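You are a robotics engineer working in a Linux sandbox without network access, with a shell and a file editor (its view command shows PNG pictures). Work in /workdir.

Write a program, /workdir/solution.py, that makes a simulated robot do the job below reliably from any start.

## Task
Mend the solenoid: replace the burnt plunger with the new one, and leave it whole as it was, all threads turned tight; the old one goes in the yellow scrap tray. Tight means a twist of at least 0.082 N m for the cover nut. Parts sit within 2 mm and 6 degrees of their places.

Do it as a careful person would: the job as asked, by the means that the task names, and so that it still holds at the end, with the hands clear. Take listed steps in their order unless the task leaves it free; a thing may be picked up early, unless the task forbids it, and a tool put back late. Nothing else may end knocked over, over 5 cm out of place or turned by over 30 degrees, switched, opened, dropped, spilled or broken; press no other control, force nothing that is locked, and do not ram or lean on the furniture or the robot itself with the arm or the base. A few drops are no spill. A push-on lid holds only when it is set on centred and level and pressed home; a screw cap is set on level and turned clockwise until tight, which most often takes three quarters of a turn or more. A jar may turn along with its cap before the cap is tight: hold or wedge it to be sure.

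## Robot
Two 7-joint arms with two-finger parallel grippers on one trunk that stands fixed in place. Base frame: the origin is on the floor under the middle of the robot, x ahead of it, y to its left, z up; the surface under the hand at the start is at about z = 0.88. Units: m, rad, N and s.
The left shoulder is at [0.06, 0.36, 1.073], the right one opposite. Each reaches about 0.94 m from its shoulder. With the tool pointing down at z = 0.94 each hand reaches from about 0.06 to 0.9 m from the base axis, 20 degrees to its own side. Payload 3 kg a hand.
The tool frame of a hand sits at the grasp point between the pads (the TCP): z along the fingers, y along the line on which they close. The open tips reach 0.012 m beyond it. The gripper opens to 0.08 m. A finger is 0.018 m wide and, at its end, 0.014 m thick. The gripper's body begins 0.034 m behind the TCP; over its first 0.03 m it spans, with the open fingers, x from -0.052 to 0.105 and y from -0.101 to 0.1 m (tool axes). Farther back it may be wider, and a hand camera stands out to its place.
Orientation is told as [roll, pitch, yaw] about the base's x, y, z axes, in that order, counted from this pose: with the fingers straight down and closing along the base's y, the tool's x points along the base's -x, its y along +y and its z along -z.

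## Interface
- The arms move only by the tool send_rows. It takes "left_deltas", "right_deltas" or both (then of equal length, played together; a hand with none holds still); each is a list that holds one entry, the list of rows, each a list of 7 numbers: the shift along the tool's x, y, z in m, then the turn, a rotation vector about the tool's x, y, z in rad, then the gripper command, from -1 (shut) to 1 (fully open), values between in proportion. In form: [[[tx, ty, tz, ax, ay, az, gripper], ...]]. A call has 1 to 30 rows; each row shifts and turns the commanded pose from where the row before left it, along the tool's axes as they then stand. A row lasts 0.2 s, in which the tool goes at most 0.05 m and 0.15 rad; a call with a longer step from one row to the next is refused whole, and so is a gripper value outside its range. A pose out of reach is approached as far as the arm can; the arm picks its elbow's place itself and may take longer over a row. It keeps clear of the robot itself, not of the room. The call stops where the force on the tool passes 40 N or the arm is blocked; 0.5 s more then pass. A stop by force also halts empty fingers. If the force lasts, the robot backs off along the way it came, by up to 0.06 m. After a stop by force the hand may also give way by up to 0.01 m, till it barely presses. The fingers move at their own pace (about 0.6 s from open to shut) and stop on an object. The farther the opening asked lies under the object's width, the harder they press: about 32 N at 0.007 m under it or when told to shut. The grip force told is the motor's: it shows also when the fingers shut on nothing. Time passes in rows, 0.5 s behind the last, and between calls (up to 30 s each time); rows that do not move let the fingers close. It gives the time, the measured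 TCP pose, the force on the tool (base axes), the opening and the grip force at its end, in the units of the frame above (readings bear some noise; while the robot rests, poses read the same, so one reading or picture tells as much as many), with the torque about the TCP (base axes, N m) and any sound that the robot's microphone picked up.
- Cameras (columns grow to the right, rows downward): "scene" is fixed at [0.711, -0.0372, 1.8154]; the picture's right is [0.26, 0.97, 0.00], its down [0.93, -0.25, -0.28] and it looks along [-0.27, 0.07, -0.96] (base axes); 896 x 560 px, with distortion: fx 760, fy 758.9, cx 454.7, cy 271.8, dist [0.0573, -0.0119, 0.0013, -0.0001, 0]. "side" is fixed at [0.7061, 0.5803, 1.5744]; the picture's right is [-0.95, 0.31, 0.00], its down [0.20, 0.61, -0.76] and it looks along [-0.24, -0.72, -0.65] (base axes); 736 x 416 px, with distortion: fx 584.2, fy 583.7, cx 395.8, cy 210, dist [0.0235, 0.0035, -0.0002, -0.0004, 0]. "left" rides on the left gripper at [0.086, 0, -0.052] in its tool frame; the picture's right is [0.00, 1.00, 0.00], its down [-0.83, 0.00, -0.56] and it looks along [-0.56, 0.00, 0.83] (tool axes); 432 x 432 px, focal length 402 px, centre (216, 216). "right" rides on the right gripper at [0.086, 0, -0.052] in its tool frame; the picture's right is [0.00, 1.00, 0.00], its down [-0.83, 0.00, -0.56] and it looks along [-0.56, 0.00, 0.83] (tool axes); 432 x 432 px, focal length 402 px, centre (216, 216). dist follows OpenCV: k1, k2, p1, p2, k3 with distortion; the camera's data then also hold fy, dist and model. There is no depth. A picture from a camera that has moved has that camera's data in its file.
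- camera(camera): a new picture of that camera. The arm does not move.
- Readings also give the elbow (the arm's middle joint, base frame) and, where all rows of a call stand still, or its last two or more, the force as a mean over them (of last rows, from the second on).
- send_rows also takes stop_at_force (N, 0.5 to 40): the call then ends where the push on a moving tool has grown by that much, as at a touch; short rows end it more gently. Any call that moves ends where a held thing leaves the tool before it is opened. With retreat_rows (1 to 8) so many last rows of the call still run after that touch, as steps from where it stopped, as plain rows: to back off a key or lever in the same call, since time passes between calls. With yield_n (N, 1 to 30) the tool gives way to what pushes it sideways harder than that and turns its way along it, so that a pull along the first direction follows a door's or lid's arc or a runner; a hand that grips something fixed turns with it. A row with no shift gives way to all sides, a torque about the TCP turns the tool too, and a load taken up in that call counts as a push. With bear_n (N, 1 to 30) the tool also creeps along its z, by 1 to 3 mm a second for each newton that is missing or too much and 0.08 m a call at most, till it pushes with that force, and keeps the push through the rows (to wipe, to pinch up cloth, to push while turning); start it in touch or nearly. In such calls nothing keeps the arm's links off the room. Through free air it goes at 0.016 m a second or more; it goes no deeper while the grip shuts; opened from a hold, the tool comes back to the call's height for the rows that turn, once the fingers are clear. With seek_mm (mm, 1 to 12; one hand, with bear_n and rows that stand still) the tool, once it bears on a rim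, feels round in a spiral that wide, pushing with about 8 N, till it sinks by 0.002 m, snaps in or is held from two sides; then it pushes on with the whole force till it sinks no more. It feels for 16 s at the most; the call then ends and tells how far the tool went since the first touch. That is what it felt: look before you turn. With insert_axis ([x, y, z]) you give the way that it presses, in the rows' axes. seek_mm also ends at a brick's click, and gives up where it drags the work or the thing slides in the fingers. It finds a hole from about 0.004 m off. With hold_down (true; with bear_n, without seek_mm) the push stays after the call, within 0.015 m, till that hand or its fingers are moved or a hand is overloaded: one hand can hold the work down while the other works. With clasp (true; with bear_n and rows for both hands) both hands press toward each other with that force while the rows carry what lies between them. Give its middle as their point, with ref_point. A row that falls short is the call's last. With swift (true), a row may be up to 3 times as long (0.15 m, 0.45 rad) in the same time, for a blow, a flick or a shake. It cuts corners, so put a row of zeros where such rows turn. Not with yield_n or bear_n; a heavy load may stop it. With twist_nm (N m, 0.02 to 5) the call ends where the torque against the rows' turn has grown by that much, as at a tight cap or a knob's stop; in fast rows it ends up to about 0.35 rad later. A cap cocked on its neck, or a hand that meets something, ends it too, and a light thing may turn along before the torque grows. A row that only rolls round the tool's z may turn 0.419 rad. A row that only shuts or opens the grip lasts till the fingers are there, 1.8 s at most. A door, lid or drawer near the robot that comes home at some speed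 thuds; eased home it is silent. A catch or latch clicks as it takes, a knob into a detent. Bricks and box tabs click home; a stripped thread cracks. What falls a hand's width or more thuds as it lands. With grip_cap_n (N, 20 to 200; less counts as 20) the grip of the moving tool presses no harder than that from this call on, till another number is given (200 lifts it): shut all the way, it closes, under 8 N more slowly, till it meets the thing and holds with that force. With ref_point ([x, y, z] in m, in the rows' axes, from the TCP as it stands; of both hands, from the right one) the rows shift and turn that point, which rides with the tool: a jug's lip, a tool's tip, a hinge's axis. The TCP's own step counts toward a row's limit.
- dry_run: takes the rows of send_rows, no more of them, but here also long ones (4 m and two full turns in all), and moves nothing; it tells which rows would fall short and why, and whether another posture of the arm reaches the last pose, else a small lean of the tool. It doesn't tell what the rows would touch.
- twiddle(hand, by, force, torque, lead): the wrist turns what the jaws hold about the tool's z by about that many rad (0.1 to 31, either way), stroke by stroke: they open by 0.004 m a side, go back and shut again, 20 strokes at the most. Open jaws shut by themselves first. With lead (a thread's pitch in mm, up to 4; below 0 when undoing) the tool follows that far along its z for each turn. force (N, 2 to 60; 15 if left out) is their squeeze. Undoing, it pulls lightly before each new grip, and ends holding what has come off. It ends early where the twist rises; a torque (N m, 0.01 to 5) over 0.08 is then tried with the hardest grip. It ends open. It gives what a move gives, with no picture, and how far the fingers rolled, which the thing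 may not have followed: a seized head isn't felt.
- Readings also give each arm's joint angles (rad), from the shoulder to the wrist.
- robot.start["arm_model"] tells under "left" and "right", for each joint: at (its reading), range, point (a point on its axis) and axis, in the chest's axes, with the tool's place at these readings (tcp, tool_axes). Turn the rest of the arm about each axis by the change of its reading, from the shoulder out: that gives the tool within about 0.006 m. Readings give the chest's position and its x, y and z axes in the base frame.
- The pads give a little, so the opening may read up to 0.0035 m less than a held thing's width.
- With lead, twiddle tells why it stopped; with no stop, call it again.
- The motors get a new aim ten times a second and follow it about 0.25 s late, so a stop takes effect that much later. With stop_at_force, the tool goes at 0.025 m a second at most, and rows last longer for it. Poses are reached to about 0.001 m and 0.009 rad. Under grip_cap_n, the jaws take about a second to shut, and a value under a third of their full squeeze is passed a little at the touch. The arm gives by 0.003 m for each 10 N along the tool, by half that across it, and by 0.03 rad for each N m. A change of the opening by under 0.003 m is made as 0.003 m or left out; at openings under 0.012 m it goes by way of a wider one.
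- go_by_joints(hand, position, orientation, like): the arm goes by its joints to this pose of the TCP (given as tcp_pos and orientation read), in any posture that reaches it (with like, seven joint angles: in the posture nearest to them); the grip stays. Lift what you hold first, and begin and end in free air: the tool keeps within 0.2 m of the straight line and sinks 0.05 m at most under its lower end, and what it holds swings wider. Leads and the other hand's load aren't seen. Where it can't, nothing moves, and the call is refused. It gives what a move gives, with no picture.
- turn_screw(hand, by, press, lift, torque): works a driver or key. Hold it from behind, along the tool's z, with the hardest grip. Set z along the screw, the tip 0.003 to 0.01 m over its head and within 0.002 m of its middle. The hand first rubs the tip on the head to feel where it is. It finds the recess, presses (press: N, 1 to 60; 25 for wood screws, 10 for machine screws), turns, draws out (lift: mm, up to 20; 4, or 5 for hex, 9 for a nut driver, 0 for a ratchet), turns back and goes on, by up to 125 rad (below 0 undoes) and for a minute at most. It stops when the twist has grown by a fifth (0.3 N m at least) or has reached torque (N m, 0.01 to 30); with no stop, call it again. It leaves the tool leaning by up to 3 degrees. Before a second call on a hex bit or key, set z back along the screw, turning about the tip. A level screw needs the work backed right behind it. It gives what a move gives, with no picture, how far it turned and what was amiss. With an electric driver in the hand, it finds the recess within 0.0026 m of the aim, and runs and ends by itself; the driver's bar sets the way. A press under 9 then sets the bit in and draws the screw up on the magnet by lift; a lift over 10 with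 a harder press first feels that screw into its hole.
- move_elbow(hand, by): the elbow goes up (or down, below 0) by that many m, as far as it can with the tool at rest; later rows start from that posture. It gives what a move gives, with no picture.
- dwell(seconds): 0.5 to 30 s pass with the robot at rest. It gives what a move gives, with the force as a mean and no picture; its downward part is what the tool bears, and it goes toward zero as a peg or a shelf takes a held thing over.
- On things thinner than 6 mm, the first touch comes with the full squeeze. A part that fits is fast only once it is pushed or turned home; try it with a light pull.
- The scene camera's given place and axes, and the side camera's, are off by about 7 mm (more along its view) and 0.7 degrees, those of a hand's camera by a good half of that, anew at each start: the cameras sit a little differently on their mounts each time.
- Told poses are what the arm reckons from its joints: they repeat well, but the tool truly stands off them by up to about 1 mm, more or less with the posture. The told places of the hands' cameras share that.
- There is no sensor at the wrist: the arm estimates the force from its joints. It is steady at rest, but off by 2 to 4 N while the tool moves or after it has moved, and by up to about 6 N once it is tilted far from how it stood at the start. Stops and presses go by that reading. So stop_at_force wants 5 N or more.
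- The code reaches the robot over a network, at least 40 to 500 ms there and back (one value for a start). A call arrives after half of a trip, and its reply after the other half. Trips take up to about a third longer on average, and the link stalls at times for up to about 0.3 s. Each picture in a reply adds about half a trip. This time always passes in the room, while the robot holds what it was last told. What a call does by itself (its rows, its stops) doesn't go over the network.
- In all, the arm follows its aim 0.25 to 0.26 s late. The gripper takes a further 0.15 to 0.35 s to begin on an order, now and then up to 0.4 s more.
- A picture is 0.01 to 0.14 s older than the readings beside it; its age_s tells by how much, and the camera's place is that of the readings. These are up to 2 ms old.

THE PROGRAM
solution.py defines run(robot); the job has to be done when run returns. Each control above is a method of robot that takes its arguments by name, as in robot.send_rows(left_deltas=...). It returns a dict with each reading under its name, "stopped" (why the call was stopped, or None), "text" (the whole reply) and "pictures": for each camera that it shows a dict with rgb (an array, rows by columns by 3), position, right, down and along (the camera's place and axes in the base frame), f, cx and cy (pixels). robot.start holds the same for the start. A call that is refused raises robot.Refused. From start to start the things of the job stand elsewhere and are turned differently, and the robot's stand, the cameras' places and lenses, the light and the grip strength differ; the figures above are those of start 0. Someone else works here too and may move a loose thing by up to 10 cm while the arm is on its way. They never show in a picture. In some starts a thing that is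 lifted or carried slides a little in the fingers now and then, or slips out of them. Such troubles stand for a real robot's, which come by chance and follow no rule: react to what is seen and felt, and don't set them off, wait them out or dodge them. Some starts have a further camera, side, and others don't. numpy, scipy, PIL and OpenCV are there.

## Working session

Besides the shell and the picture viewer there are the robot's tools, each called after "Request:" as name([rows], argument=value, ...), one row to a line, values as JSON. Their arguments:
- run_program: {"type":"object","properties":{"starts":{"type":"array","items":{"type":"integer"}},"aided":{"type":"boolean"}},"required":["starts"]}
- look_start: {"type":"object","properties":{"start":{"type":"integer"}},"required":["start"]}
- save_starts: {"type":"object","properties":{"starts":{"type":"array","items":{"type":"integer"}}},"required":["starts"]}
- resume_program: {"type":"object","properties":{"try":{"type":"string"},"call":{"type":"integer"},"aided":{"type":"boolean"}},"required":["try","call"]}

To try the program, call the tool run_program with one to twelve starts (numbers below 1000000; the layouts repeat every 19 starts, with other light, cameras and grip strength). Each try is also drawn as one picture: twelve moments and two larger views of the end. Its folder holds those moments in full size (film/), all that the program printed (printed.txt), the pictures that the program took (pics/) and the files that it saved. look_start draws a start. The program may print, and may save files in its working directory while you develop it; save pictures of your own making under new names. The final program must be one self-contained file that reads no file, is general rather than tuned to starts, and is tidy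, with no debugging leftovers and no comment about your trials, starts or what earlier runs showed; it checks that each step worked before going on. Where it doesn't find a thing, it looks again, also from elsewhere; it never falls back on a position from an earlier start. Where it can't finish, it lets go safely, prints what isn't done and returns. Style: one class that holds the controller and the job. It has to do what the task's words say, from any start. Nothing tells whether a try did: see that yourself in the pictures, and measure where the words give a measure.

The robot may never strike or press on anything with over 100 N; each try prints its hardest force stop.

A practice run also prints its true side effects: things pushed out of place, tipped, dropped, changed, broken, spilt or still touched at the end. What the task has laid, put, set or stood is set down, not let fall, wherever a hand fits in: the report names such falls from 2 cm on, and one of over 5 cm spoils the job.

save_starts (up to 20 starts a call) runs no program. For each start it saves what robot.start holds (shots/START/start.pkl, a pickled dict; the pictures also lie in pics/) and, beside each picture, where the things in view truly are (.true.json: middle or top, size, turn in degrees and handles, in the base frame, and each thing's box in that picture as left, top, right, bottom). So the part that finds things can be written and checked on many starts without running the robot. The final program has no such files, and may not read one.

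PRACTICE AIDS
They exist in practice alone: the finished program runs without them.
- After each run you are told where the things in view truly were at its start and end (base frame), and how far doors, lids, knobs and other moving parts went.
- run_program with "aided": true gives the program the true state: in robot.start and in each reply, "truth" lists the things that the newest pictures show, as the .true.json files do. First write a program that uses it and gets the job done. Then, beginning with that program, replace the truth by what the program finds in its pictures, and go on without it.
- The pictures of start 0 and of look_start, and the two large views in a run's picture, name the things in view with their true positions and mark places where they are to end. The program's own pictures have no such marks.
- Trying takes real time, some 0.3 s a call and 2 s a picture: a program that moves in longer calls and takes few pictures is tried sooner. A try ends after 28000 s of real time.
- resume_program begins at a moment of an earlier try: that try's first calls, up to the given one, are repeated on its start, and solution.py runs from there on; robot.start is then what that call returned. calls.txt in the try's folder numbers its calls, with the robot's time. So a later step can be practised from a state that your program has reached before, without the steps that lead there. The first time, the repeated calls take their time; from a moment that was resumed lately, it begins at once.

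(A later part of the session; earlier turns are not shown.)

Request:
run_program(starts=[0,1,11,12,13,14,15,3,5,8], aided=true)

```text
start 0: the program ran to its end; ended at 1274 s after 501 calls; force stops 0; side effects: none; picture: runs/019_start0/film.png
truly, at the start (base frame, m): solenoid body middle [0.683, 0.088, 0.927], turned -123.0 degrees; new plunger middle [0.587, 0.001, 0.911], turned 172.0 degrees; cover seal middle [0.684, 0.087, 0.954], turned -123.0 degrees; solenoid cover middle [0.685, 0.087, 0.966], turned -123.0 degrees; cover nut middle [0.711, 0.07, 0.965], turned -123.0 degrees; cover nut middle [0.68, 0.129, 0.965], turned -123.0 degrees; cover nut middle [0.644, 0.073, 0.965], turned -123.0 degrees; yellow scrap tray top [0.529, -0.106, 0.884], turned -147.0 degrees; vice jaw middle [0.588, -0.345, 0.958], slid to 0.03 (shut 0.0, open 0.09); yellow scrap tray middle [0.529, -0.106, 0.894], turned -147.0 degrees; vice handle middle [0.527, -0.407, 0.942], turned to 2160.0 degrees (shut 0.0, open 6480.0); rusty rotor middle [0.766, -0.101, 0.929], turned -135.0 degrees; wooden plunger block middle [0.542, 0.071, 0.891], turned -137.0 degrees
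truly, at the end (base frame, m): solenoid body middle [0.686, 0.088, 0.927], turned -118.0 degrees; new plunger middle [0.631, 0.002, 0.897], turned -153.0 degrees; arc shield middle [0.74, 0.224, 0.89], turned 26.0 degrees; cover seal middle [0.688, 0.088, 0.954], turned -118.0 degrees; solenoid cover middle [0.551, 0.151, 0.889], turned 22.0 degrees; cover nut middle [0.716, 0.286, 0.885], turned 25.0 degrees; cover nut middle [0.789, 0.178, 0.885], turned -50.0 degrees; cover nut middle [0.8, 0.25, 0.885], turned -38.0 degrees; burnt plunger middle [0.52, -0.097, 0.915], turned -176.0 degrees; yellow scrap tray top [0.53, -0.108, 0.884], turned -147.0 degrees
truly, parts that move: vice jaw slides from 0 (shut) to 90 (open) mm: 30 at the start, 30 to 30 on the way, 30 at the end; vice handle turns from 0 (shut) to 6480 (open) degrees: 2160 at the start, 2160 to 2160 on the way, 2160 at the end; upper right drawer slides from 0 (shut) to 320 (open) mm: 0 at the start, 0 to 0 on the way, 0 at the end; lower right drawer slides from 0 (shut) to 320 (open) mm: 0 at the start, 0 to 0 on the way, 0 at the end
Trying again: the cover slipped out of the fingers.
Trying again: the arc shield slipped out of the fingers.
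Trying again: the fingers missed the arc shield.
Trying again: the hand met something on its way to the arc shield.
Trying again: the burnt plunger slipped out of the fingers.
Trying again: the hand met something on its way to the burnt plunger.
Trying again: the burnt plunger slipped out of the fingers.
Trying again: the new plunger slipped out of the fingers.
Trying again: the fingers missed the new plunger.
Trying again: the fingers missed the new plunger.
Trying again: the fingers missed the new plunger.
Trying again: the fingers missed the new plunger.
Trying again: the fingers missed the new plunger.
Trying again: the fingers missed the new plunger.
Trying again: the fingers missed the new plunger.
Giving up: it went wrong at every try. Not done: fit the new plunger; fit the arc shield; fit the cover; screw on cover nut 1; screw on cover nut 2; screw on cover nut 3.

start 1: the program ran to its end; ended at 677 s after 234 calls; force stops 0; side effects: none; picture: runs/019_start1/film.png
truly, at the start (base frame, m): solenoid body middle [0.585, 0.065, 0.927], turned -116.0 degrees; new plunger middle [0.696, 0.054, 0.911], turned 170.0 degrees; cover seal middle [0.586, 0.064, 0.954], turned -116.0 degrees; solenoid cover middle [0.587, 0.064, 0.966], turned -116.0 degrees; cover nut middle [0.615, 0.05, 0.965], turned -116.0 degrees; cover nut middle [0.577, 0.105, 0.965], turned -116.0 degrees; cover nut middle [0.548, 0.045, 0.965], turned -116.0 degrees; yellow scrap tray top [0.655, -0.192, 0.884], turned -117.0 degrees; yellow scrap tray middle [0.655, -0.192, 0.894], turned -117.0 degrees; wooden plunger block middle [0.637, -0.059, 0.891], turned -107.0 degrees; vice jaw middle [0.91, -0.278, 0.958], slid to 0.03 (shut 0.0, open 0.09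); rusty rotor middle [0.863, 0.02, 0.929], turned -90.0 degrees; shaft nut middle [0.865, 0.28, 1.026], turned -70.0 degrees; ribbed pulley middle [0.865, 0.28, 1.017], turned -70.0 degrees; vice handle middle [0.91, -0.366, 0.942], turned to 2160.0 degrees (shut 0.0, open 6480.0); pulley-up alternator middle [0.865, 0.28, 0.956], turned -70.0 degrees
truly, at the end (base frame, m): solenoid body middle [0.587, 0.066, 0.927], turned -113.0 degrees; new plunger middle [0.696, 0.054, 0.911], turned 170.0 degrees; arc shield middle [0.588, 0.078, 0.968], turned -175.0 degrees; cover seal middle [0.589, 0.065, 0.954], turned -113.0 degrees; solenoid cover middle [0.575, 0.194, 0.889], turned -105.0 degrees; cover nut middle [0.699, 0.244, 0.885], turned 19.0 degrees; cover nut middle [0.686, 0.165, 0.885], turned 48.0 degrees; cover nut middle [0.628, 0.255, 0.885], turned -40.0 degrees; burnt plunger middle [0.582, 0.068, 0.931], turned -112.0 degrees; yellow scrap tray top [0.655, -0.192, 0.884], turned -117.0 degrees
truly, parts that move: vice jaw slides from 0 (shut) to 90 (open) mm: 30 at the start, 30 to 30 on the way, 30 at the end; vice handle turns from 0 (shut) to 6480 (open) degrees: 2160 at the start, 2160 to 2160 on the way, 2160 at the end; upper right drawer slides from 0 (shut) to 320 (open) mm: 0 at the start, 0 to 0 on the way, 0 at the end; upper middle drawer slides from 0 (shut) to 320 (open) mm: 0 at the start, 0 to 0 on the way, 0 at the end; lower right drawer slides from 0 (shut) to 320 (open) mm: 0 at the start, 0 to 0 on the way, 0 at the end
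Trying again: the cover nut slipped out of the fingers.
Trying again: the arc shield slipped out of the fingers.
Giving up: the arc shield lies where the hand cannot take it. Not done: take off the arc shield; put the burnt plunger in the scrap tray; fit the new plunger; fit the arc shield; fit the cover; screw on cover nut 1; screw on cover nut 2; screw on cover nut 3.

start 11: the program ran to its end; ended at 1202 s after 514 calls; force stops 0; side effects: sol nut is still touched; picture: runs/019_start11/film.png
truly, at the start (base frame, m): solenoid body middle [0.501, 0.118, 0.927], turned -115.0 degrees; new plunger middle [0.622, 0.08, 0.911], turned -175.0 degrees; cover seal middle [0.502, 0.118, 0.954], turned -115.0 degrees; solenoid cover middle [0.503, 0.117, 0.966], turned -115.0 degrees; cover nut middle [0.531, 0.104, 0.965], turned -115.0 degrees; cover nut middle [0.493, 0.159, 0.965], turned -115.0 degrees; cover nut middle [0.465, 0.099, 0.965], turned -115.0 degrees; yellow scrap tray top [0.548, -0.202, 0.884], turned -80.0 degrees; yellow scrap tray middle [0.548, -0.202, 0.894], turned -80.0 degrees; vice jaw middle [0.81, -0.278, 0.958], slid to 0.03 (shut 0.0, open 0.09); vice handle middle [0.81, -0.366, 0.942], turned to 2160.0 degrees (shut 0.0, open 6480.0); wooden plunger block middle [0.511, -0.005, 0.891], turned -86.0 degrees; rusty rotor middle [0.763, 0.02, 0.929], turned -90.0 degrees; ribbed pulley middle [0.765, 0.28, 1.017], turned -70.0 degrees; pulley-up alternator middle [0.765, 0.28, 0.956], turned -70.0 degrees; bright rotor middle [0.763, 0.14, 0.929], turned -90.0 degrees
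truly, at the end (base frame, m): solenoid body middle [0.502, 0.119, 0.927], turned -120.0 degrees; new plunger middle [0.498, 0.122, 0.931], turned 59.0 degrees; cover seal middle [0.504, 0.119, 0.954], turned -119.0 degrees; solenoid cover middle [0.505, 0.118, 0.966], turned -119.0 degrees; cover nut middle [0.505, 0.3, 1.033], turned 25.0 degrees; cover nut middle [0.497, 0.16, 0.965], turned 9.0 degrees; cover nut middle [0.465, 0.102, 0.965], turned 8.0 degrees; burnt plunger middle [0.543, -0.195, 0.915], turned -61.0 degrees; yellow scrap tray top [0.548, -0.202, 0.884], turned -80.0 degrees; ribbed pulley middle [0.765, 0.28, 1.017], turned -70.0 degrees; pulley-up alternator middle [0.765, 0.28, 0.956], turned -70.0 degrees; bright rotor middle [0.763, 0.14, 0.929], turned -90.0 degrees; wooden plunger block middle [0.511, -0.005, 0.891], turned -86.0 degrees; clean alternator middle [0.77, 0.5, 0.956], turned -90.0 degrees; upper right drawer middle [0.541, 0.052, 0.736], slid to 0.0 (shut 0.0, open 0.32); rusty rotor middle [0.763, 0.02, 0.929], turned -90.0 degrees
truly, parts that move: vice jaw slides from 0 (shut) to 90 (open) mm: 30 at the start, 30 to 30 on the way, 30 at the end; vice handle turns from 0 (shut) to 6480 (open) degrees: 2160 at the start, 2160 to 2160 on the way, 2160 at the end; upper right drawer slides from 0 (shut) to 320 (open) mm: 0 at the start, 0 to 0 on the way, 0 at the end; upper middle drawer slides from 0 (shut) to 320 (open) mm: 0 at the start, 0 to 0 on the way, 0 at the end
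Trying again: the cover nut slipped out of the fingers.
Trying again: the arc shield slipped out of the fingers.
Trying again: the arc shield slipped out of the fingers.
Trying again: the fingers missed the arc shield.
Giving up: there is no room on the table for the cover nut. Not done: screw on cover nut 3.
The hand stays where it is: there is no room on the table for the cover nut.

start 12: the program ran to its end; ended at 966 s after 497 calls; force stops 0; side effects: sol guard on the floor; picture: runs/019_start12/film.png
truly, at the start (base frame, m): solenoid body middle [0.601, 0.273, 0.927], turned -73.0 degrees; new plunger middle [0.557, 0.166, 0.911], turned 163.0 degrees; cover seal middle [0.602, 0.273, 0.954], turned -73.0 degrees; solenoid cover middle [0.603, 0.273, 0.966], turned -73.0 degrees; cover nut middle [0.633, 0.282, 0.965], turned -73.0 degrees; cover nut middle [0.568, 0.298, 0.965], turned -73.0 degrees; cover nut middle [0.587, 0.234, 0.965], turned -73.0 degrees; yellow scrap tray top [0.592, -0.069, 0.884], turned -103.0 degrees; wooden plunger block middle [0.638, 0.135, 0.891], turned -55.0 degrees; yellow scrap tray middle [0.592, -0.069, 0.894], turned -103.0 degrees; rusty rotor middle [0.863, 0.17, 0.929], turned -90.0 degrees; vice jaw middle [0.91, -0.128, 0.958], slid to 0.03 (shut 0.0, open 0.09); bright rotor middle [0.863, 0.29, 0.929], turned -90.0 degrees; upper right drawer middle [0.641, 0.202, 0.736], slid to 0.0 (shut 0.0, open 0.32)
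truly, at the end (base frame, m): solenoid body middle [0.6, 0.272, 0.927], turned -70.0 degrees; new plunger middle [0.557, 0.166, 0.911], turned 163.0 degrees; arc shield middle [0.171, 0.549, 0.013], turned 36.0 degrees; cover seal middle [0.602, 0.272, 0.954], turned -70.0 degrees; solenoid cover middle [0.655, 0.417, 0.889], turned 74.0 degrees; cover nut middle [0.659, 0.37, 0.885], turned 133.0 degrees; cover nut middle [0.627, 0.482, 0.885], turned 103.0 degrees; cover nut middle [0.735, 0.434, 0.885], turned 157.0 degrees; burnt plunger middle [0.596, 0.27, 0.931], turned -70.0 degrees; yellow scrap tray top [0.592, -0.069, 0.884], turned -103.0 degrees
truly, parts that move: vice jaw slides from 0 (shut) to 90 (open) mm: 30 at the start, 30 to 30 on the way, 30 at the end; upper right drawer slides from 0 (shut) to 320 (open) mm: 0 at the start, 0 to 0 on the way, 0 at the end; lower right drawer slides from 0 (shut) to 320 (open) mm: 0 at the start, 0 to 0 on the way, 0 at the end; upper middle drawer slides from 0 (shut) to 320 (open) mm: 0 at the start, 0 to 0 on the way, 0 at the end; vice handle turns from 0 (shut) to 6480 (open) degrees: 2160 at the start, 2160 to 2160 on the way, 2160 at the end
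Trying again: the cover nut slipped out of the fingers.
Trying again: the cover slipped out of the fingers.
Trying again: the cover slipped out of the fingers.
Trying again: the arc shield slipped out of the fingers.
Giving up: the arc shield is nowhere to be seen. Not done: take off the arc shield; put the burnt plunger in the scrap tray; fit the new plunger; fit the arc shield; fit the cover; screw on cover nut 1; screw on cover nut 2; screw on cover nut 3.

start 13: the program ran to its end; ended at 1026 s after 500 calls; force stops 0; side effects: none; picture: runs/019_start13/film.png
truly, at the start (base frame, m): solenoid body middle [0.68, 0.14, 0.927], turned -81.0 degrees; new plunger middle [0.765, -0.107, 0.911], turned -162.0 degrees; cover seal middle [0.682, 0.14, 0.954], turned -81.0 degrees; solenoid cover middle [0.683, 0.141, 0.966], turned -81.0 degrees; cover nut middle [0.713, 0.146, 0.965], turned -81.0 degrees; cover nut middle [0.651, 0.169, 0.965], turned -81.0 degrees; cover nut middle [0.662, 0.103, 0.965], turned -81.0 degrees; yellow scrap tray top [0.643, -0.204, 0.884], turned -76.0 degrees; wooden plunger block middle [0.574, -0.066, 0.891], turned -59.0 degrees; yellow scrap tray middle [0.643, -0.204, 0.894], turned -76.0 degrees; rusty rotor middle [0.863, 0.02, 0.929], turned -90.0 degrees; shaft nut middle [0.865, 0.28, 1.026], turned -70.0 degrees; ribbed pulley middle [0.865, 0.28, 1.017], turned -70.0 degrees; vice jaw middle [0.91, -0.278, 0.958], slid to 0.03 (shut 0.0, open 0.09); fitted regulator middle [0.841, 0.5, 1.022], turned -90.0 degrees; regulator screw middle [0.851, 0.476, 1.009], turned -90.0 degrees
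truly, at the end (base frame, m): solenoid body middle [0.677, 0.146, 0.927], turned -77.0 degrees; new plunger middle [0.672, 0.144, 0.931], turned 117.0 degrees; cover seal middle [0.679, 0.146, 0.954], turned -77.0 degrees; solenoid cover middle [0.679, 0.147, 0.966], turned -77.0 degrees; cover nut middle [0.709, 0.153, 0.969], turned 71.0 degrees; cover nut middle [0.729, 0.291, 0.885], turned 113.0 degrees; cover nut middle [0.61, 0.305, 0.885], turned 115.0 degrees; burnt plunger middle [0.638, -0.199, 0.915], turned -73.0 degrees; yellow scrap tray top [0.643, -0.204, 0.884], turned -76.0 degrees
truly, parts that move: vice jaw slides from 0 (shut) to 90 (open) mm: 30 at the start, 30 to 30 on the way, 30 at the end; upper right drawer slides from 0 (shut) to 320 (open) mm: 0 at the start, 0 to 0 on the way, 0 at the end; upper middle drawer slides from 0 (shut) to 320 (open) mm: 0 at the start, 0 to 0 on the way, 0 at the end; vice handle turns from 0 (shut) to 6480 (open) degrees: 2160 at the start, 2160 to 2160 on the way, 2160 at the end; lower right drawer slides from 0 (shut) to 320 (open) mm: 0 at the start, 0 to 0 on the way, 0 at the end
Trying again: the arc shield slipped out of the fingers.
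Trying again: the hand met something on its way to the new plunger.
Trying again: the new plunger slipped out of the fingers.
Trying again: the cover nut slipped out of the fingers.
Trying again: the fingers missed the cover nut.
Trying again: the hand met something on its way to the cover nut.
Trying again: the hand met something on its way to the cover nut.
Trying again: the hand met something on its way to the cover nut.
Trying again: the hand met something on its way to the cover nut.
Trying again: the solenoid is not where it was.
Trying again: the solenoid is not where it was.
Giving up: it went wrong at every try. Not done: screw on cover nut 1; screw on cover nut 2; screw on cover nut 3.

start 14: the program ran to its end; ended at 980 s after 466 calls; force stops 0; side effects: none; picture: runs/019_start14/film.png
truly, at the start (base frame, m): solenoid body middle [0.563, 0.284, 0.927], turned -79.0 degrees; new plunger middle [0.619, 0.17, 0.911], turned -152.0 degrees; cover seal middle [0.564, 0.284, 0.954], turned -79.0 degrees; solenoid cover middle [0.565, 0.284, 0.966], turned -79.0 degrees; cover nut middle [0.595, 0.29, 0.965], turned -79.0 degrees; cover nut middle [0.532, 0.312, 0.965], turned -79.0 degrees; cover nut middle [0.545, 0.246, 0.965], turned -79.0 degrees; yellow scrap tray top [0.595, -0.108, 0.884], turned -111.0 degrees; wooden plunger block middle [0.632, 0.082, 0.891], turned -125.0 degrees; yellow scrap tray middle [0.595, -0.108, 0.894], turned -111.0 degrees; shaft nut middle [0.815, 0.38, 1.026], turned -70.0 degrees; fitted regulator middle [0.791, 0.6, 1.022], turned -90.0 degrees; ribbed pulley middle [0.815, 0.38, 1.017], turned -70.0 degrees; pulley-up alternator middle [0.815, 0.38, 0.956], turned -70.0 degrees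; rusty rotor middle [0.813, 0.12, 0.929], turned -90.0 degrees; clean alternator middle [0.82, 0.6, 0.956], turned -90.0 degrees
truly, at the end (base frame, m): solenoid body middle [0.564, 0.282, 0.927], turned -72.0 degrees; new plunger middle [0.558, 0.281, 0.931], turned 16.0 degrees; arc shield middle [0.558, 0.28, 0.951], turned -49.0 degrees; cover seal middle [0.565, 0.282, 0.954], turned -72.0 degrees; solenoid cover middle [0.704, 0.381, 0.889], turned 23.0 degrees; cover nut middle [0.518, 0.106, 0.885], turned -151.0 degrees; cover nut middle [0.494, 0.167, 0.885], turned 123.0 degrees; cover nut middle [0.613, 0.479, 0.885], turned 162.0 degrees; burnt plunger middle [0.585, -0.1, 0.915], turned -104.0 degrees; yellow scrap tray top [0.595, -0.109, 0.884], turned -111.0 degrees
truly, parts that move: upper right drawer slides from 0 (shut) to 320 (open) mm: 0 at the start, 0 to 0 on the way, 0 at the end; upper middle drawer slides from 0 (shut) to 320 (open) mm: 0 at the start, 0 to 0 on the way, 0 at the end; lower right drawer slides from 0 (shut) to 320 (open) mm: 0 at the start, 0 to 0 on the way, 0 at the end; vice jaw slides from 0 (shut) to 90 (open) mm: 30 at the start, 30 to 30 on the way, 30 at the end; vice handle turns from 0 (shut) to 6480 (open) degrees: 2160 at the start, 2160 to 2160 on the way, 2160 at the end
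Trying again: the cover slipped out of the fingers.
Trying again: the arc shield slipped out of the fingers.
Trying again: the hand met something on its way to the cover.
Trying again: the hand met something on its way to the cover.
Trying again: the cover slipped out of the fingers.
Trying again: the hand met something on its way to the cover.
Trying again: the hand met something on its way to the cover.
Trying again: the hand met something on its way to the cover.
Trying again: the hand met something on its way to the cover.
Trying again: the hand met something on its way to the cover.
Giving up: it went wrong at every try. Not done: fit the cover; screw on cover nut 1; screw on cover nut 2; screw on cover nut 3.

start 15: the program ran to its end; ended at 1132 s after 418 calls; force stops 0; side effects: sol worn was dropped, not set down; picture: runs/019_start15/film.png
truly, at the start (base frame, m): solenoid body middle [0.546, 0.014, 0.927], turned -85.0 degrees; new plunger middle [0.554, 0.144, 0.911], turned 51.0 degrees; cover seal middle [0.547, 0.014, 0.954], turned -85.0 degrees; solenoid cover middle [0.548, 0.014, 0.966], turned -85.0 degrees; cover nut middle [0.579, 0.017, 0.965], turned -85.0 degrees; cover nut middle [0.518, 0.045, 0.965], turned -85.0 degrees; cover nut middle [0.524, -0.021, 0.965], turned -85.0 degrees; yellow scrap tray top [0.544, -0.21, 0.884], turned -93.0 degrees; shaft nut middle [0.815, 0.23, 1.026], turned -70.0 degrees; ribbed pulley middle [0.815, 0.23, 1.017], turned -70.0 degrees; regulator screw middle [0.801, 0.426, 1.009], turned -90.0 degrees; fitted regulator middle [0.791, 0.45, 1.022], turned -90.0 degrees; pulley-up alternator middle [0.815, 0.23, 0.956], turned -70.0 degrees; yellow scrap tray middle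 [0.544, -0.21, 0.894], turned -93.0 degrees; vice jaw middle [0.86, -0.328, 0.958], slid to 0.03 (shut 0.0, open 0.09); clean alternator middle [0.82, 0.45, 0.956], turned -90.0 degrees
truly, at the end (base frame, m): solenoid body middle [0.544, 0.015, 0.927], turned -84.0 degrees; new plunger middle [0.554, 0.144, 0.911], turned 51.0 degrees; arc shield middle [0.682, 0.214, 0.898], turned -81.0 degrees; cover seal middle [0.546, 0.016, 0.954], turned -84.0 degrees; solenoid cover middle [0.675, 0.18, 0.889], turned -49.0 degrees; cover nut middle [0.539, 0.248, 0.885], turned 169.0 degrees; cover nut middle [0.67, 0.26, 0.885], turned 81.0 degrees; cover nut middle [0.574, 0.296, 0.885], turned 143.0 degrees; burnt plunger middle [0.789, -0.09, 0.897], turned -105.0 degrees; yellow scrap tray top [0.544, -0.212, 0.884], turned -92.0 degrees
truly, parts that move: vice jaw slides from 0 (shut) to 90 (open) mm: 30 at the start, 30 to 30 on the way, 30 at the end; upper right drawer slides from 0 (shut) to 320 (open) mm: 0 at the start, 0 to 0 on the way, 0 at the end; upper middle drawer slides from 0 (shut) to 320 (open) mm: 0 at the start, 0 to 0 on the way, 0 at the end
Trying again: the arc shield slipped out of the fingers.
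Trying again: the burnt plunger slipped out of the fingers.
Trying again: the hand met something on its way to the burnt plunger.
Trying again: the hand met something on its way to the burnt plunger.
Trying again: the hand met something on its way to the burnt plunger.
Trying again: the hand met something on its way to the burnt plunger.
Trying again: the hand met something on its way to the burnt plunger.
Trying again: the hand met something on its way to the burnt plunger.
Trying again: the hand met something on its way to the burnt plunger.
Giving up: it went wrong at every try. Not done: put the burnt plunger in the scrap tray; fit the new plunger; fit the arc shield; fit the cover; screw on cover nut 1; screw on cover nut 2; screw on cover nut 3.

start 3: the program ran to its end; ended at 1479 s after 517 calls; force stops 0; side effects: none; picture: runs/019_start3/film.png
truly, at the start (base frame, m): solenoid body middle [0.434, 0.116, 0.927], turned -122.0 degrees; new plunger middle [0.513, -0.017, 0.911], turned 115.0 degrees; cover seal middle [0.435, 0.115, 0.954], turned -122.0 degrees; solenoid cover middle [0.436, 0.114, 0.966], turned -122.0 degrees; cover nut middle [0.462, 0.098, 0.965], turned -122.0 degrees; cover nut middle [0.431, 0.157, 0.965], turned -122.0 degrees; cover nut middle [0.395, 0.1, 0.965], turned -122.0 degrees; yellow scrap tray top [0.485, -0.184, 0.884], turned -100.0 degrees; fitted regulator middle [0.641, 0.5, 1.022], turned -90.0 degrees; regulator screw middle [0.651, 0.476, 1.009], turned -90.0 degrees; shaft nut middle [0.665, 0.28, 1.026], turned -70.0 degrees; regulator screw middle [0.651, 0.523, 1.009], turned -90.0 degrees; ribbed pulley middle [0.665, 0.28, 1.017], turned -70.0 degrees; clean alternator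 middle [0.67, 0.5, 0.956], turned -90.0 degrees; pulley-up alternator middle [0.665, 0.28, 0.956], turned -70.0 degrees; yellow scrap tray middle [0.485, -0.184, 0.894], turned -100.0 degrees
truly, at the end (base frame, m): solenoid body middle [0.439, 0.116, 0.927], turned -123.0 degrees; new plunger middle [0.435, 0.119, 0.931], turned 5.0 degrees; cover seal middle [0.441, 0.116, 0.954], turned -123.0 degrees; solenoid cover middle [0.442, 0.116, 0.966], turned -123.0 degrees; cover nut middle [0.467, 0.098, 0.965], turned 2.0 degrees; cover nut middle [0.437, 0.158, 0.965], turned 5.0 degrees; cover nut middle [0.401, 0.102, 0.965], turned 5.0 degrees; burnt plunger middle [0.475, -0.173, 0.915], turned -132.0 degrees; yellow scrap tray top [0.485, -0.184, 0.884], turned -100.0 degrees; fitted regulator middle [0.641, 0.5, 1.022], turned -90.0 degrees; shaft nut middle [0.665, 0.28, 1.026], turned -70.0 degrees; ribbed pulley middle [0.665, 0.28, 1.017], turned -70.0 degrees; clean alternator middle [0.67, 0.5, 0.956], turned -90.0 degrees; pulley-up alternator middle [0.665, 0.28, 0.956], turned -70.0 degrees
truly, parts that move: upper right drawer slides from 0 (shut) to 320 (open) mm: 0 at the start, 0 to 0 on the way, 0 at the end; vice jaw slides from 0 (shut) to 90 (open) mm: 30 at the start, 30 to 30 on the way, 30 at the end; upper middle drawer slides from 0 (shut) to 320 (open) mm: 0 at the start, 0 to 0 on the way, 0 at the end; lower middle drawer slides from 0 (shut) to 320 (open) mm: 0 at the start, 0 to 0 on the way, 0 at the end; vice handle turns from 0 (shut) to 6480 (open) degrees: 2160 at the start, 2160 to 2160 on the way, 2160 at the end
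Trying again: the cover slipped out of the fingers.
Trying again: stopped in row 1 (left hand): the held thing left the tool; the commanded pose is now the measured one.
The solenoid is mended.

start 5: the program ran to its end; ended at 856 s after 403 calls; force stops 0; side effects: none; picture: runs/019_start5/film.png
truly, at the start (base frame, m): solenoid body middle [0.655, 0.128, 0.927], turned -63.0 degrees; new plunger middle [0.524, 0.142, 0.911], turned 175.0 degrees; cover seal middle [0.656, 0.129, 0.954], turned -63.0 degrees; solenoid cover middle [0.657, 0.129, 0.966], turned -63.0 degrees; cover nut middle [0.685, 0.143, 0.965], turned -63.0 degrees; cover nut middle [0.618, 0.147, 0.965], turned -63.0 degrees; cover nut middle [0.648, 0.087, 0.965], turned -63.0 degrees; yellow scrap tray top [0.603, -0.13, 0.884], turned -83.0 degrees; vice jaw middle [0.86, -0.228, 0.958], slid to 0.03 (shut 0.0, open 0.09); yellow scrap tray middle [0.603, -0.13, 0.894], turned -83.0 degrees; shaft nut middle [0.815, 0.33, 1.026], turned -70.0 degrees; ribbed pulley middle [0.815, 0.33, 1.017], turned -70.0 degrees; vice handle middle [0.86, -0.316, 0.942], turned to 2160.0 degrees (shut 0.0, open 6480.0); pulley-up alternator middle [0.815, 0.33, 0.956], turned -70.0 degrees; regulator screw middle [0.801, 0.526, 1.009], turned -90.0 degrees; fitted regulator middle [0.791, 0.55, 1.022], turned -90.0 degrees
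truly, at the end (base frame, m): solenoid body middle [0.656, 0.128, 0.927], turned -58.0 degrees; new plunger middle [0.652, 0.125, 0.931], turned -80.0 degrees; arc shield middle [0.652, 0.125, 0.951], turned -62.0 degrees; cover seal middle [0.658, 0.128, 0.954], turned -59.0 degrees; solenoid cover middle [0.624, 0.276, 0.889], turned 16.0 degrees; cover nut middle [0.624, 0.336, 0.885], turned -152.0 degrees; cover nut middle [0.66, 0.384, 0.885], turned 94.0 degrees; cover nut middle [0.588, 0.384, 0.885], turned 153.0 degrees; burnt plunger middle [0.592, -0.122, 0.915], turned -67.0 degrees; yellow scrap tray top [0.604, -0.13, 0.884], turned -83.0 degrees
truly, parts that move: vice jaw slides from 0 (shut) to 90 (open) mm: 30 at the start, 30 to 30 on the way, 30 at the end; vice handle turns from 0 (shut) to 6480 (open) degrees: 2160 at the start, 2160 to 2160 on the way, 2160 at the end; upper right drawer slides from 0 (shut) to 320 (open) mm: 0 at the start, 0 to 0 on the way, 0 at the end; lower right drawer slides from 0 (shut) to 320 (open) mm: 0 at the start, 0 to 0 on the way, 0 at the end
Trying again: the cover slipped out of the fingers.
Trying again: something is in the way of the arc shield.
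Trying again: the burnt plunger slipped out of the fingers.
Trying again: the hand met something on its way to the burnt plunger.
Trying again: the arc shield slipped out of the fingers.
Trying again: the fingers missed the arc shield.
Giving up: the cover lies where the hand cannot take it. Not done: fit the cover; screw on cover nut 1; screw on cover nut 2; screw on cover nut 3.

start 8: the program ran to its end; ended at 836 s after 432 calls; force stops 0; side effects: sol guard on the floor; picture: runs/019_start8/film.png
truly, at the start (base frame, m): solenoid body middle [0.672, 0.126, 0.927], turned -27.0 degrees; new plunger middle [0.685, 0.016, 0.911], turned 17.0 degrees; cover seal middle [0.673, 0.127, 0.954], turned -27.0 degrees; solenoid cover middle [0.673, 0.128, 0.966], turned -27.0 degrees; cover nut middle [0.688, 0.155, 0.965], turned -27.0 degrees; cover nut middle [0.631, 0.119, 0.965], turned -27.0 degrees; cover nut middle [0.691, 0.089, 0.965], turned -27.0 degrees; yellow scrap tray top [0.583, -0.178, 0.884], turned -65.0 degrees; yellow scrap tray middle [0.583, -0.178, 0.894], turned -65.0 degrees; fitted regulator middle [0.841, 0.5, 1.022], turned -90.0 degrees; wooden plunger block middle [0.599, -0.029, 0.891], turned -66.0 degrees; pulley-up alternator middle [0.865, 0.28, 0.956], turned -70.0 degrees; vice jaw middle [0.91, -0.278, 0.958], slid to 0.03 (shut 0.0, open 0.09); clean alternator middle [0.87, 0.5, 0.956], turned -90.0 degrees; vice handle middle [0.91, -0.366, 0.942], turned to 2160.0 degrees (shut 0.0, open 6480.0)
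truly, at the end (base frame, m): solenoid body middle [0.674, 0.129, 0.927], turned -23.0 degrees; new plunger middle [0.685, 0.016, 0.911], turned 17.0 degrees; arc shield middle [0.219, 0.299, 0.01], turned 7.0 degrees; cover seal middle [0.675, 0.131, 0.954], turned -23.0 degrees; solenoid cover middle [0.627, 0.232, 0.889], turned -101.0 degrees; cover nut middle [0.692, 0.269, 0.885], turned 144.0 degrees; cover nut middle [0.656, 0.318, 0.885], turned 86.0 degrees; cover nut middle [0.724, 0.226, 0.885], turned 115.0 degrees; burnt plunger middle [0.671, 0.124, 0.931], turned -23.0 degrees; yellow scrap tray top [0.583, -0.178, 0.884], turned -65.0 degrees
truly, parts that move: vice jaw slides from 0 (shut) to 90 (open) mm: 30 at the start, 30 to 30 on the way, 30 at the end; vice handle turns from 0 (shut) to 6480 (open) degrees: 2160 at the start, 2160 to 2160 on the way, 2160 at the end; upper right drawer slides from 0 (shut) to 320 (open) mm: 0 at the start, 0 to 0 on the way, 0 at the end; upper middle drawer slides from 0 (shut) to 320 (open) mm: 0 at the start, 0 to 0 on the way, 0 at the end; lower right drawer slides from 0 (shut) to 320 (open) mm: 0 at the start, 0 to 0 on the way, 0 at the end
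Trying again: the cover nut slipped out of the fingers.
Trying again: the arc shield slipped out of the fingers.
Giving up: the arc shield is nowhere to be seen. Not done: take off the arc shield; put the burnt plunger in the scrap tray; fit the new plunger; fit the arc shield; fit the cover; screw on cover nut 1; screw on cover nut 2; screw on cover nut 3.
```

```bash
cd /workdir; ls; wc -l src/*.py dev/*.py; ls runs | tail -30
```

```text
build.py
dev
lm.py
mont.py
my
pics
runs
shots
solution.py
src
src_016
src_018
start0
summ.py
v
zoom.py
    82 src/a_geom.py
    91 src/b_parts.py
   189 src/c_vision.py
   361 src/d_find.py
   896 src/e_job.py
    88 dev/base.py
    23 dev/drop.py
    20 dev/e1.py
    19 dev/e10.py
    15 dev/e11.py
    14 dev/e12.py
    28 dev/e2.py
    24 dev/e3.py
    20 dev/e4.py
    32 dev/e5.py
    18 dev/e6.py
    30 dev/e7.py
    38 dev/e8.py
   149 dev/e9.py
    31 dev/hooks.py
    35 dev/x1.py
  2203 total
015_start1
016_start0
016_start1
016_start13
017_start0
017_start13
017_start5
017_start8
018_start10
018_start16
018_start17
018_start18
018_start2
018_start3
018_start4
018_start5
018_start6
018_start7
018_start8
018_start9
019_start0
019_start1
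019_start11
019_start12
019_start13
019_start14
019_start15
019_start3
019_start5
019_start8
```

```bash
cd /workdir; cat src/a_geom.py src/b_parts.py
```

```text
"""Mend a solenoid: take it apart, swap its burnt plunger for the new one, and screw it together again."""
from itertools import islice
from types import SimpleNamespace as Record

import cv2
import numpy as np
from scipy.optimize import least_squares
from scipy.spatial.transform import Rotation

MM = 1e-3
TURN = 2 * np.pi
UP = np.array([0.0, 0.0, 1.0])


# ---------------------------------------------------------------- geometry

def wrap(angle, period=TURN):
    return (angle + period / 2) % period - period / 2


def heading(angle):
    return np.stack([np.cos(angle), np.sin(angle)], -1)


def bearing(vector):
    return np.arctan2(vector[1], vector[0])


def rotation(vector):
    return Rotation.from_rotvec(vector).as_matrix()


def rotation_vector(matrix):
    return Rotation.from_matrix(matrix).as_rotvec()


def at_height(xy, z):
    xy = np.asarray(xy, float)[..., :2]
    return np.concatenate([xy, np.broadcast_to(z, xy.shape[:-1])[..., None]], -1)


def apart(a, b):
    return np.linalg.norm(np.asarray(a)[..., :2] - np.asarray(b)[..., :2], axis=-1)


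def frame(origin, axes=np.eye(3)):
    return Record(t=np.array(origin, float), R=np.array(axes, float))


def upright(origin, yaw=0.0):
    return frame(origin, rotation(yaw * UP))


def outward(pose, points):
    """From the coordinates of a pose to those of its parent."""
    return points @ pose.R.T + pose.t


def inward(pose, points):
    return (points - pose.t) @ pose.R


def compose(a, b):
    return frame(outward(a, b.t), a.R @ b.R)


def relative(a, b):
    return frame(inward(a, b.t), a.R.T @ b.R)


def yaw_of(pose):
    return bearing(pose.R[:, 0])


def tilt_of(pose):
    return np.arccos(np.clip(pose.R[2, 2], -1, 1))


def tool_axes(yaw, lean=0.0):
    """Fingers down, turned by yaw, then leaning about the closing line (above 0 the camera swings overhead)."""
    return rotation(yaw * UP) @ np.diag([-1.0, 1.0, -1.0]) @ rotation([0, lean, 0])


# ---------------------------------------------------------------- the parts, as stacks of prisms (sizes in mm)

STUDS = 38.45 * heading(np.arange(3) * TURN / 3)


def circle(radius, centre=(0, 0)):
    return radius * heading(np.linspace(0, TURN, int(np.clip(4 * radius, 20, 72)), endpoint=False)) + centre


def evenly(loop, count):
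    length = np.r_[0, np.cumsum(apart(loop[1:], loop[:-1]))]
    marks = np.linspace(0, length[-1], count, endpoint=False)
    return np.c_[np.interp(marks, length, loop[:, 0]), np.interp(marks, length, loop[:, 1])]


def lugged(radius, tip, taper):
    """A disc with a tapered lug round each stud."""
    angles, flanks = np.linspace(0, TURN, 1441), np.radians(np.linspace(taper - 90, 90 - taper, 61))
    slant = np.maximum(np.cos(wrap(angles, TURN / 3)[:, None] - flanks), 1e-6)
    lug = ((STUDS[0, 0] * np.cos(flanks) + tip) / slant).min(1)
    return evenly(np.maximum(radius, lug)[:, None] * heading(angles), 150)


def oblong(length, width, corner=6):
    directions = heading(np.linspace(0.01, TURN + 0.01, 41))
    return evenly(corner * directions + np.sign(directions) * [length / 2 - corner, width / 2 - corner], 120)


def prism(colour, bottom, top, outline, *holes, measured=True):
    return Record(colour=colour, z=np.array([bottom, top]) * MM, measured=measured and colour != 'grey',
                  loops=[outline * MM] + [hole[::-1] * MM for hole in holes])


def unmeasured(model):
    return [Record(**{**vars(solid), 'measured': False}) for solid in model]


def cover_model(z, holes):
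    return [prism('gold', z, z + 3, lugged(31.3, 7.7, 18.6), *[circle(3.5, stud) for stud in STUDS if holes]),
            prism('gold', z + 3, z + 15, circle(22.5)), prism('gold', z + 15, z + 18, circle(19.8))]


def plunger_model(colour):
    return [prism('grey', 0, 36.8, circle(10)), prism(colour, 36.8, 40, circle(18.6)),
            prism('steel', 40, 41.1, circle(8.75)), prism('grey', 41.1, 62, circle(6))]


def stud_model(z, bare):
    """The three studs above a face at height z; those that aren't bare may carry a nut."""
    model = []
    for number, stud in enumerate(STUDS):
        if number in bare:
            model += [prism('grey', z, z + 3, circle(3.6, stud)), prism('steel', z + 3, 92.2, circle(3.1, stud)),
                      prism('steel', 92.2, 94.1, circle(2.1, stud))]
        else:
            model.append(prism('grey', z, 94, circle(7.2, stud)))
    return model


def part(name, colour, model, period=None, tilt=None, leeway=1.0, **sizes):
    """A kind of thing. Its origin is the middle of its foot, and period the turn after which it looks the same.

    centre: height of the patch by which it is spotted     grip: height of the TCP when it is picked up
    width: the fingers' gap on it                          room: radius of bare table that it and the fingers need
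    home: height of its foot in the solenoid               mouth: height of its foot as it enters
    take: height of the TCP when it is taken out           opening: the fingers' gap on their way in
    handle: height at which it is gripped when fallen      leeway: tilt from which it drops back on its foot
    One that topples easily then lies at tilt, with its middle at the height lying.
    """
    return Record(name=name, colour=colour, model=model, period=period, tilt=tilt, leeway=leeway, portable='grip' in sizes,
                  height=max(solid.z[1] for solid in model), radius=max(apart(solid.loops[0], (0, 0)).max() for solid in model),
                  **{key: size * MM for key, size in sizes.items()})


SEAL_MODEL = [prism('grey', 40, 72, lugged(31.5, 7.5, 20), circle(24)),
              prism('blue', 72, 77, lugged(33.35, 7.85, 21.6), circle(23.6))]
PLUNGER_SIZES = dict(centre=40, grip=64, width=11, room=35, home=20, mouth=41, take=84, opening=15.5,
                     handle=55, leeway=0.08, tilt=1.32, lying=17.3)
OPEN = part('solenoid', 'blue', SEAL_MODEL + unmeasured(stud_model(77, range(3))), TURN / 3, centre=75)
CLOSED = part('solenoid', 'gold', SEAL_MODEL + cover_model(77, False) + stud_model(80, ()), TURN / 3, centre=85)
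TRAY = part('scrap tray', 'yellow', [prism('yellow', 0, 27, oblong(115, 90))], np.pi, centre=14)
NUT = part('cover nut', None, [prism('grey', 0, 11, evenly(6.8 * heading(np.arange(7) * TURN / 6), 30), circle(3.25))], TURN / 6,
           centre=10, grip=15.5, width=11.5, room=28, home=86, mouth=94, opening=19,
           handle=6, leeway=0.62, tilt=np.pi / 2, lying=6)
COVER = part('cover', 'gold', cover_model(0, True), TURN / 3,
             centre=7, grip=17.5, width=43.3, room=50, home=77, mouth=94, take=94.5, opening=54, handle=11)
SHIELD = part('arc shield', 'red', [prism('red', 0, 1.2, circle(20.9)), prism('red', 1.2, 18.7, circle(9.3))],
              centre=5, grip=22, width=17.8, room=34, home=61, mouth=82, take=88.5, opening=25, handle=13.5)
BURNT = part('burnt plunger', None, plunger_model('grey'), **PLUNGER_SIZES)
NEW = part('new plunger', 'orange', plunger_model('orange'), **PLUNGER_SIZES)
```

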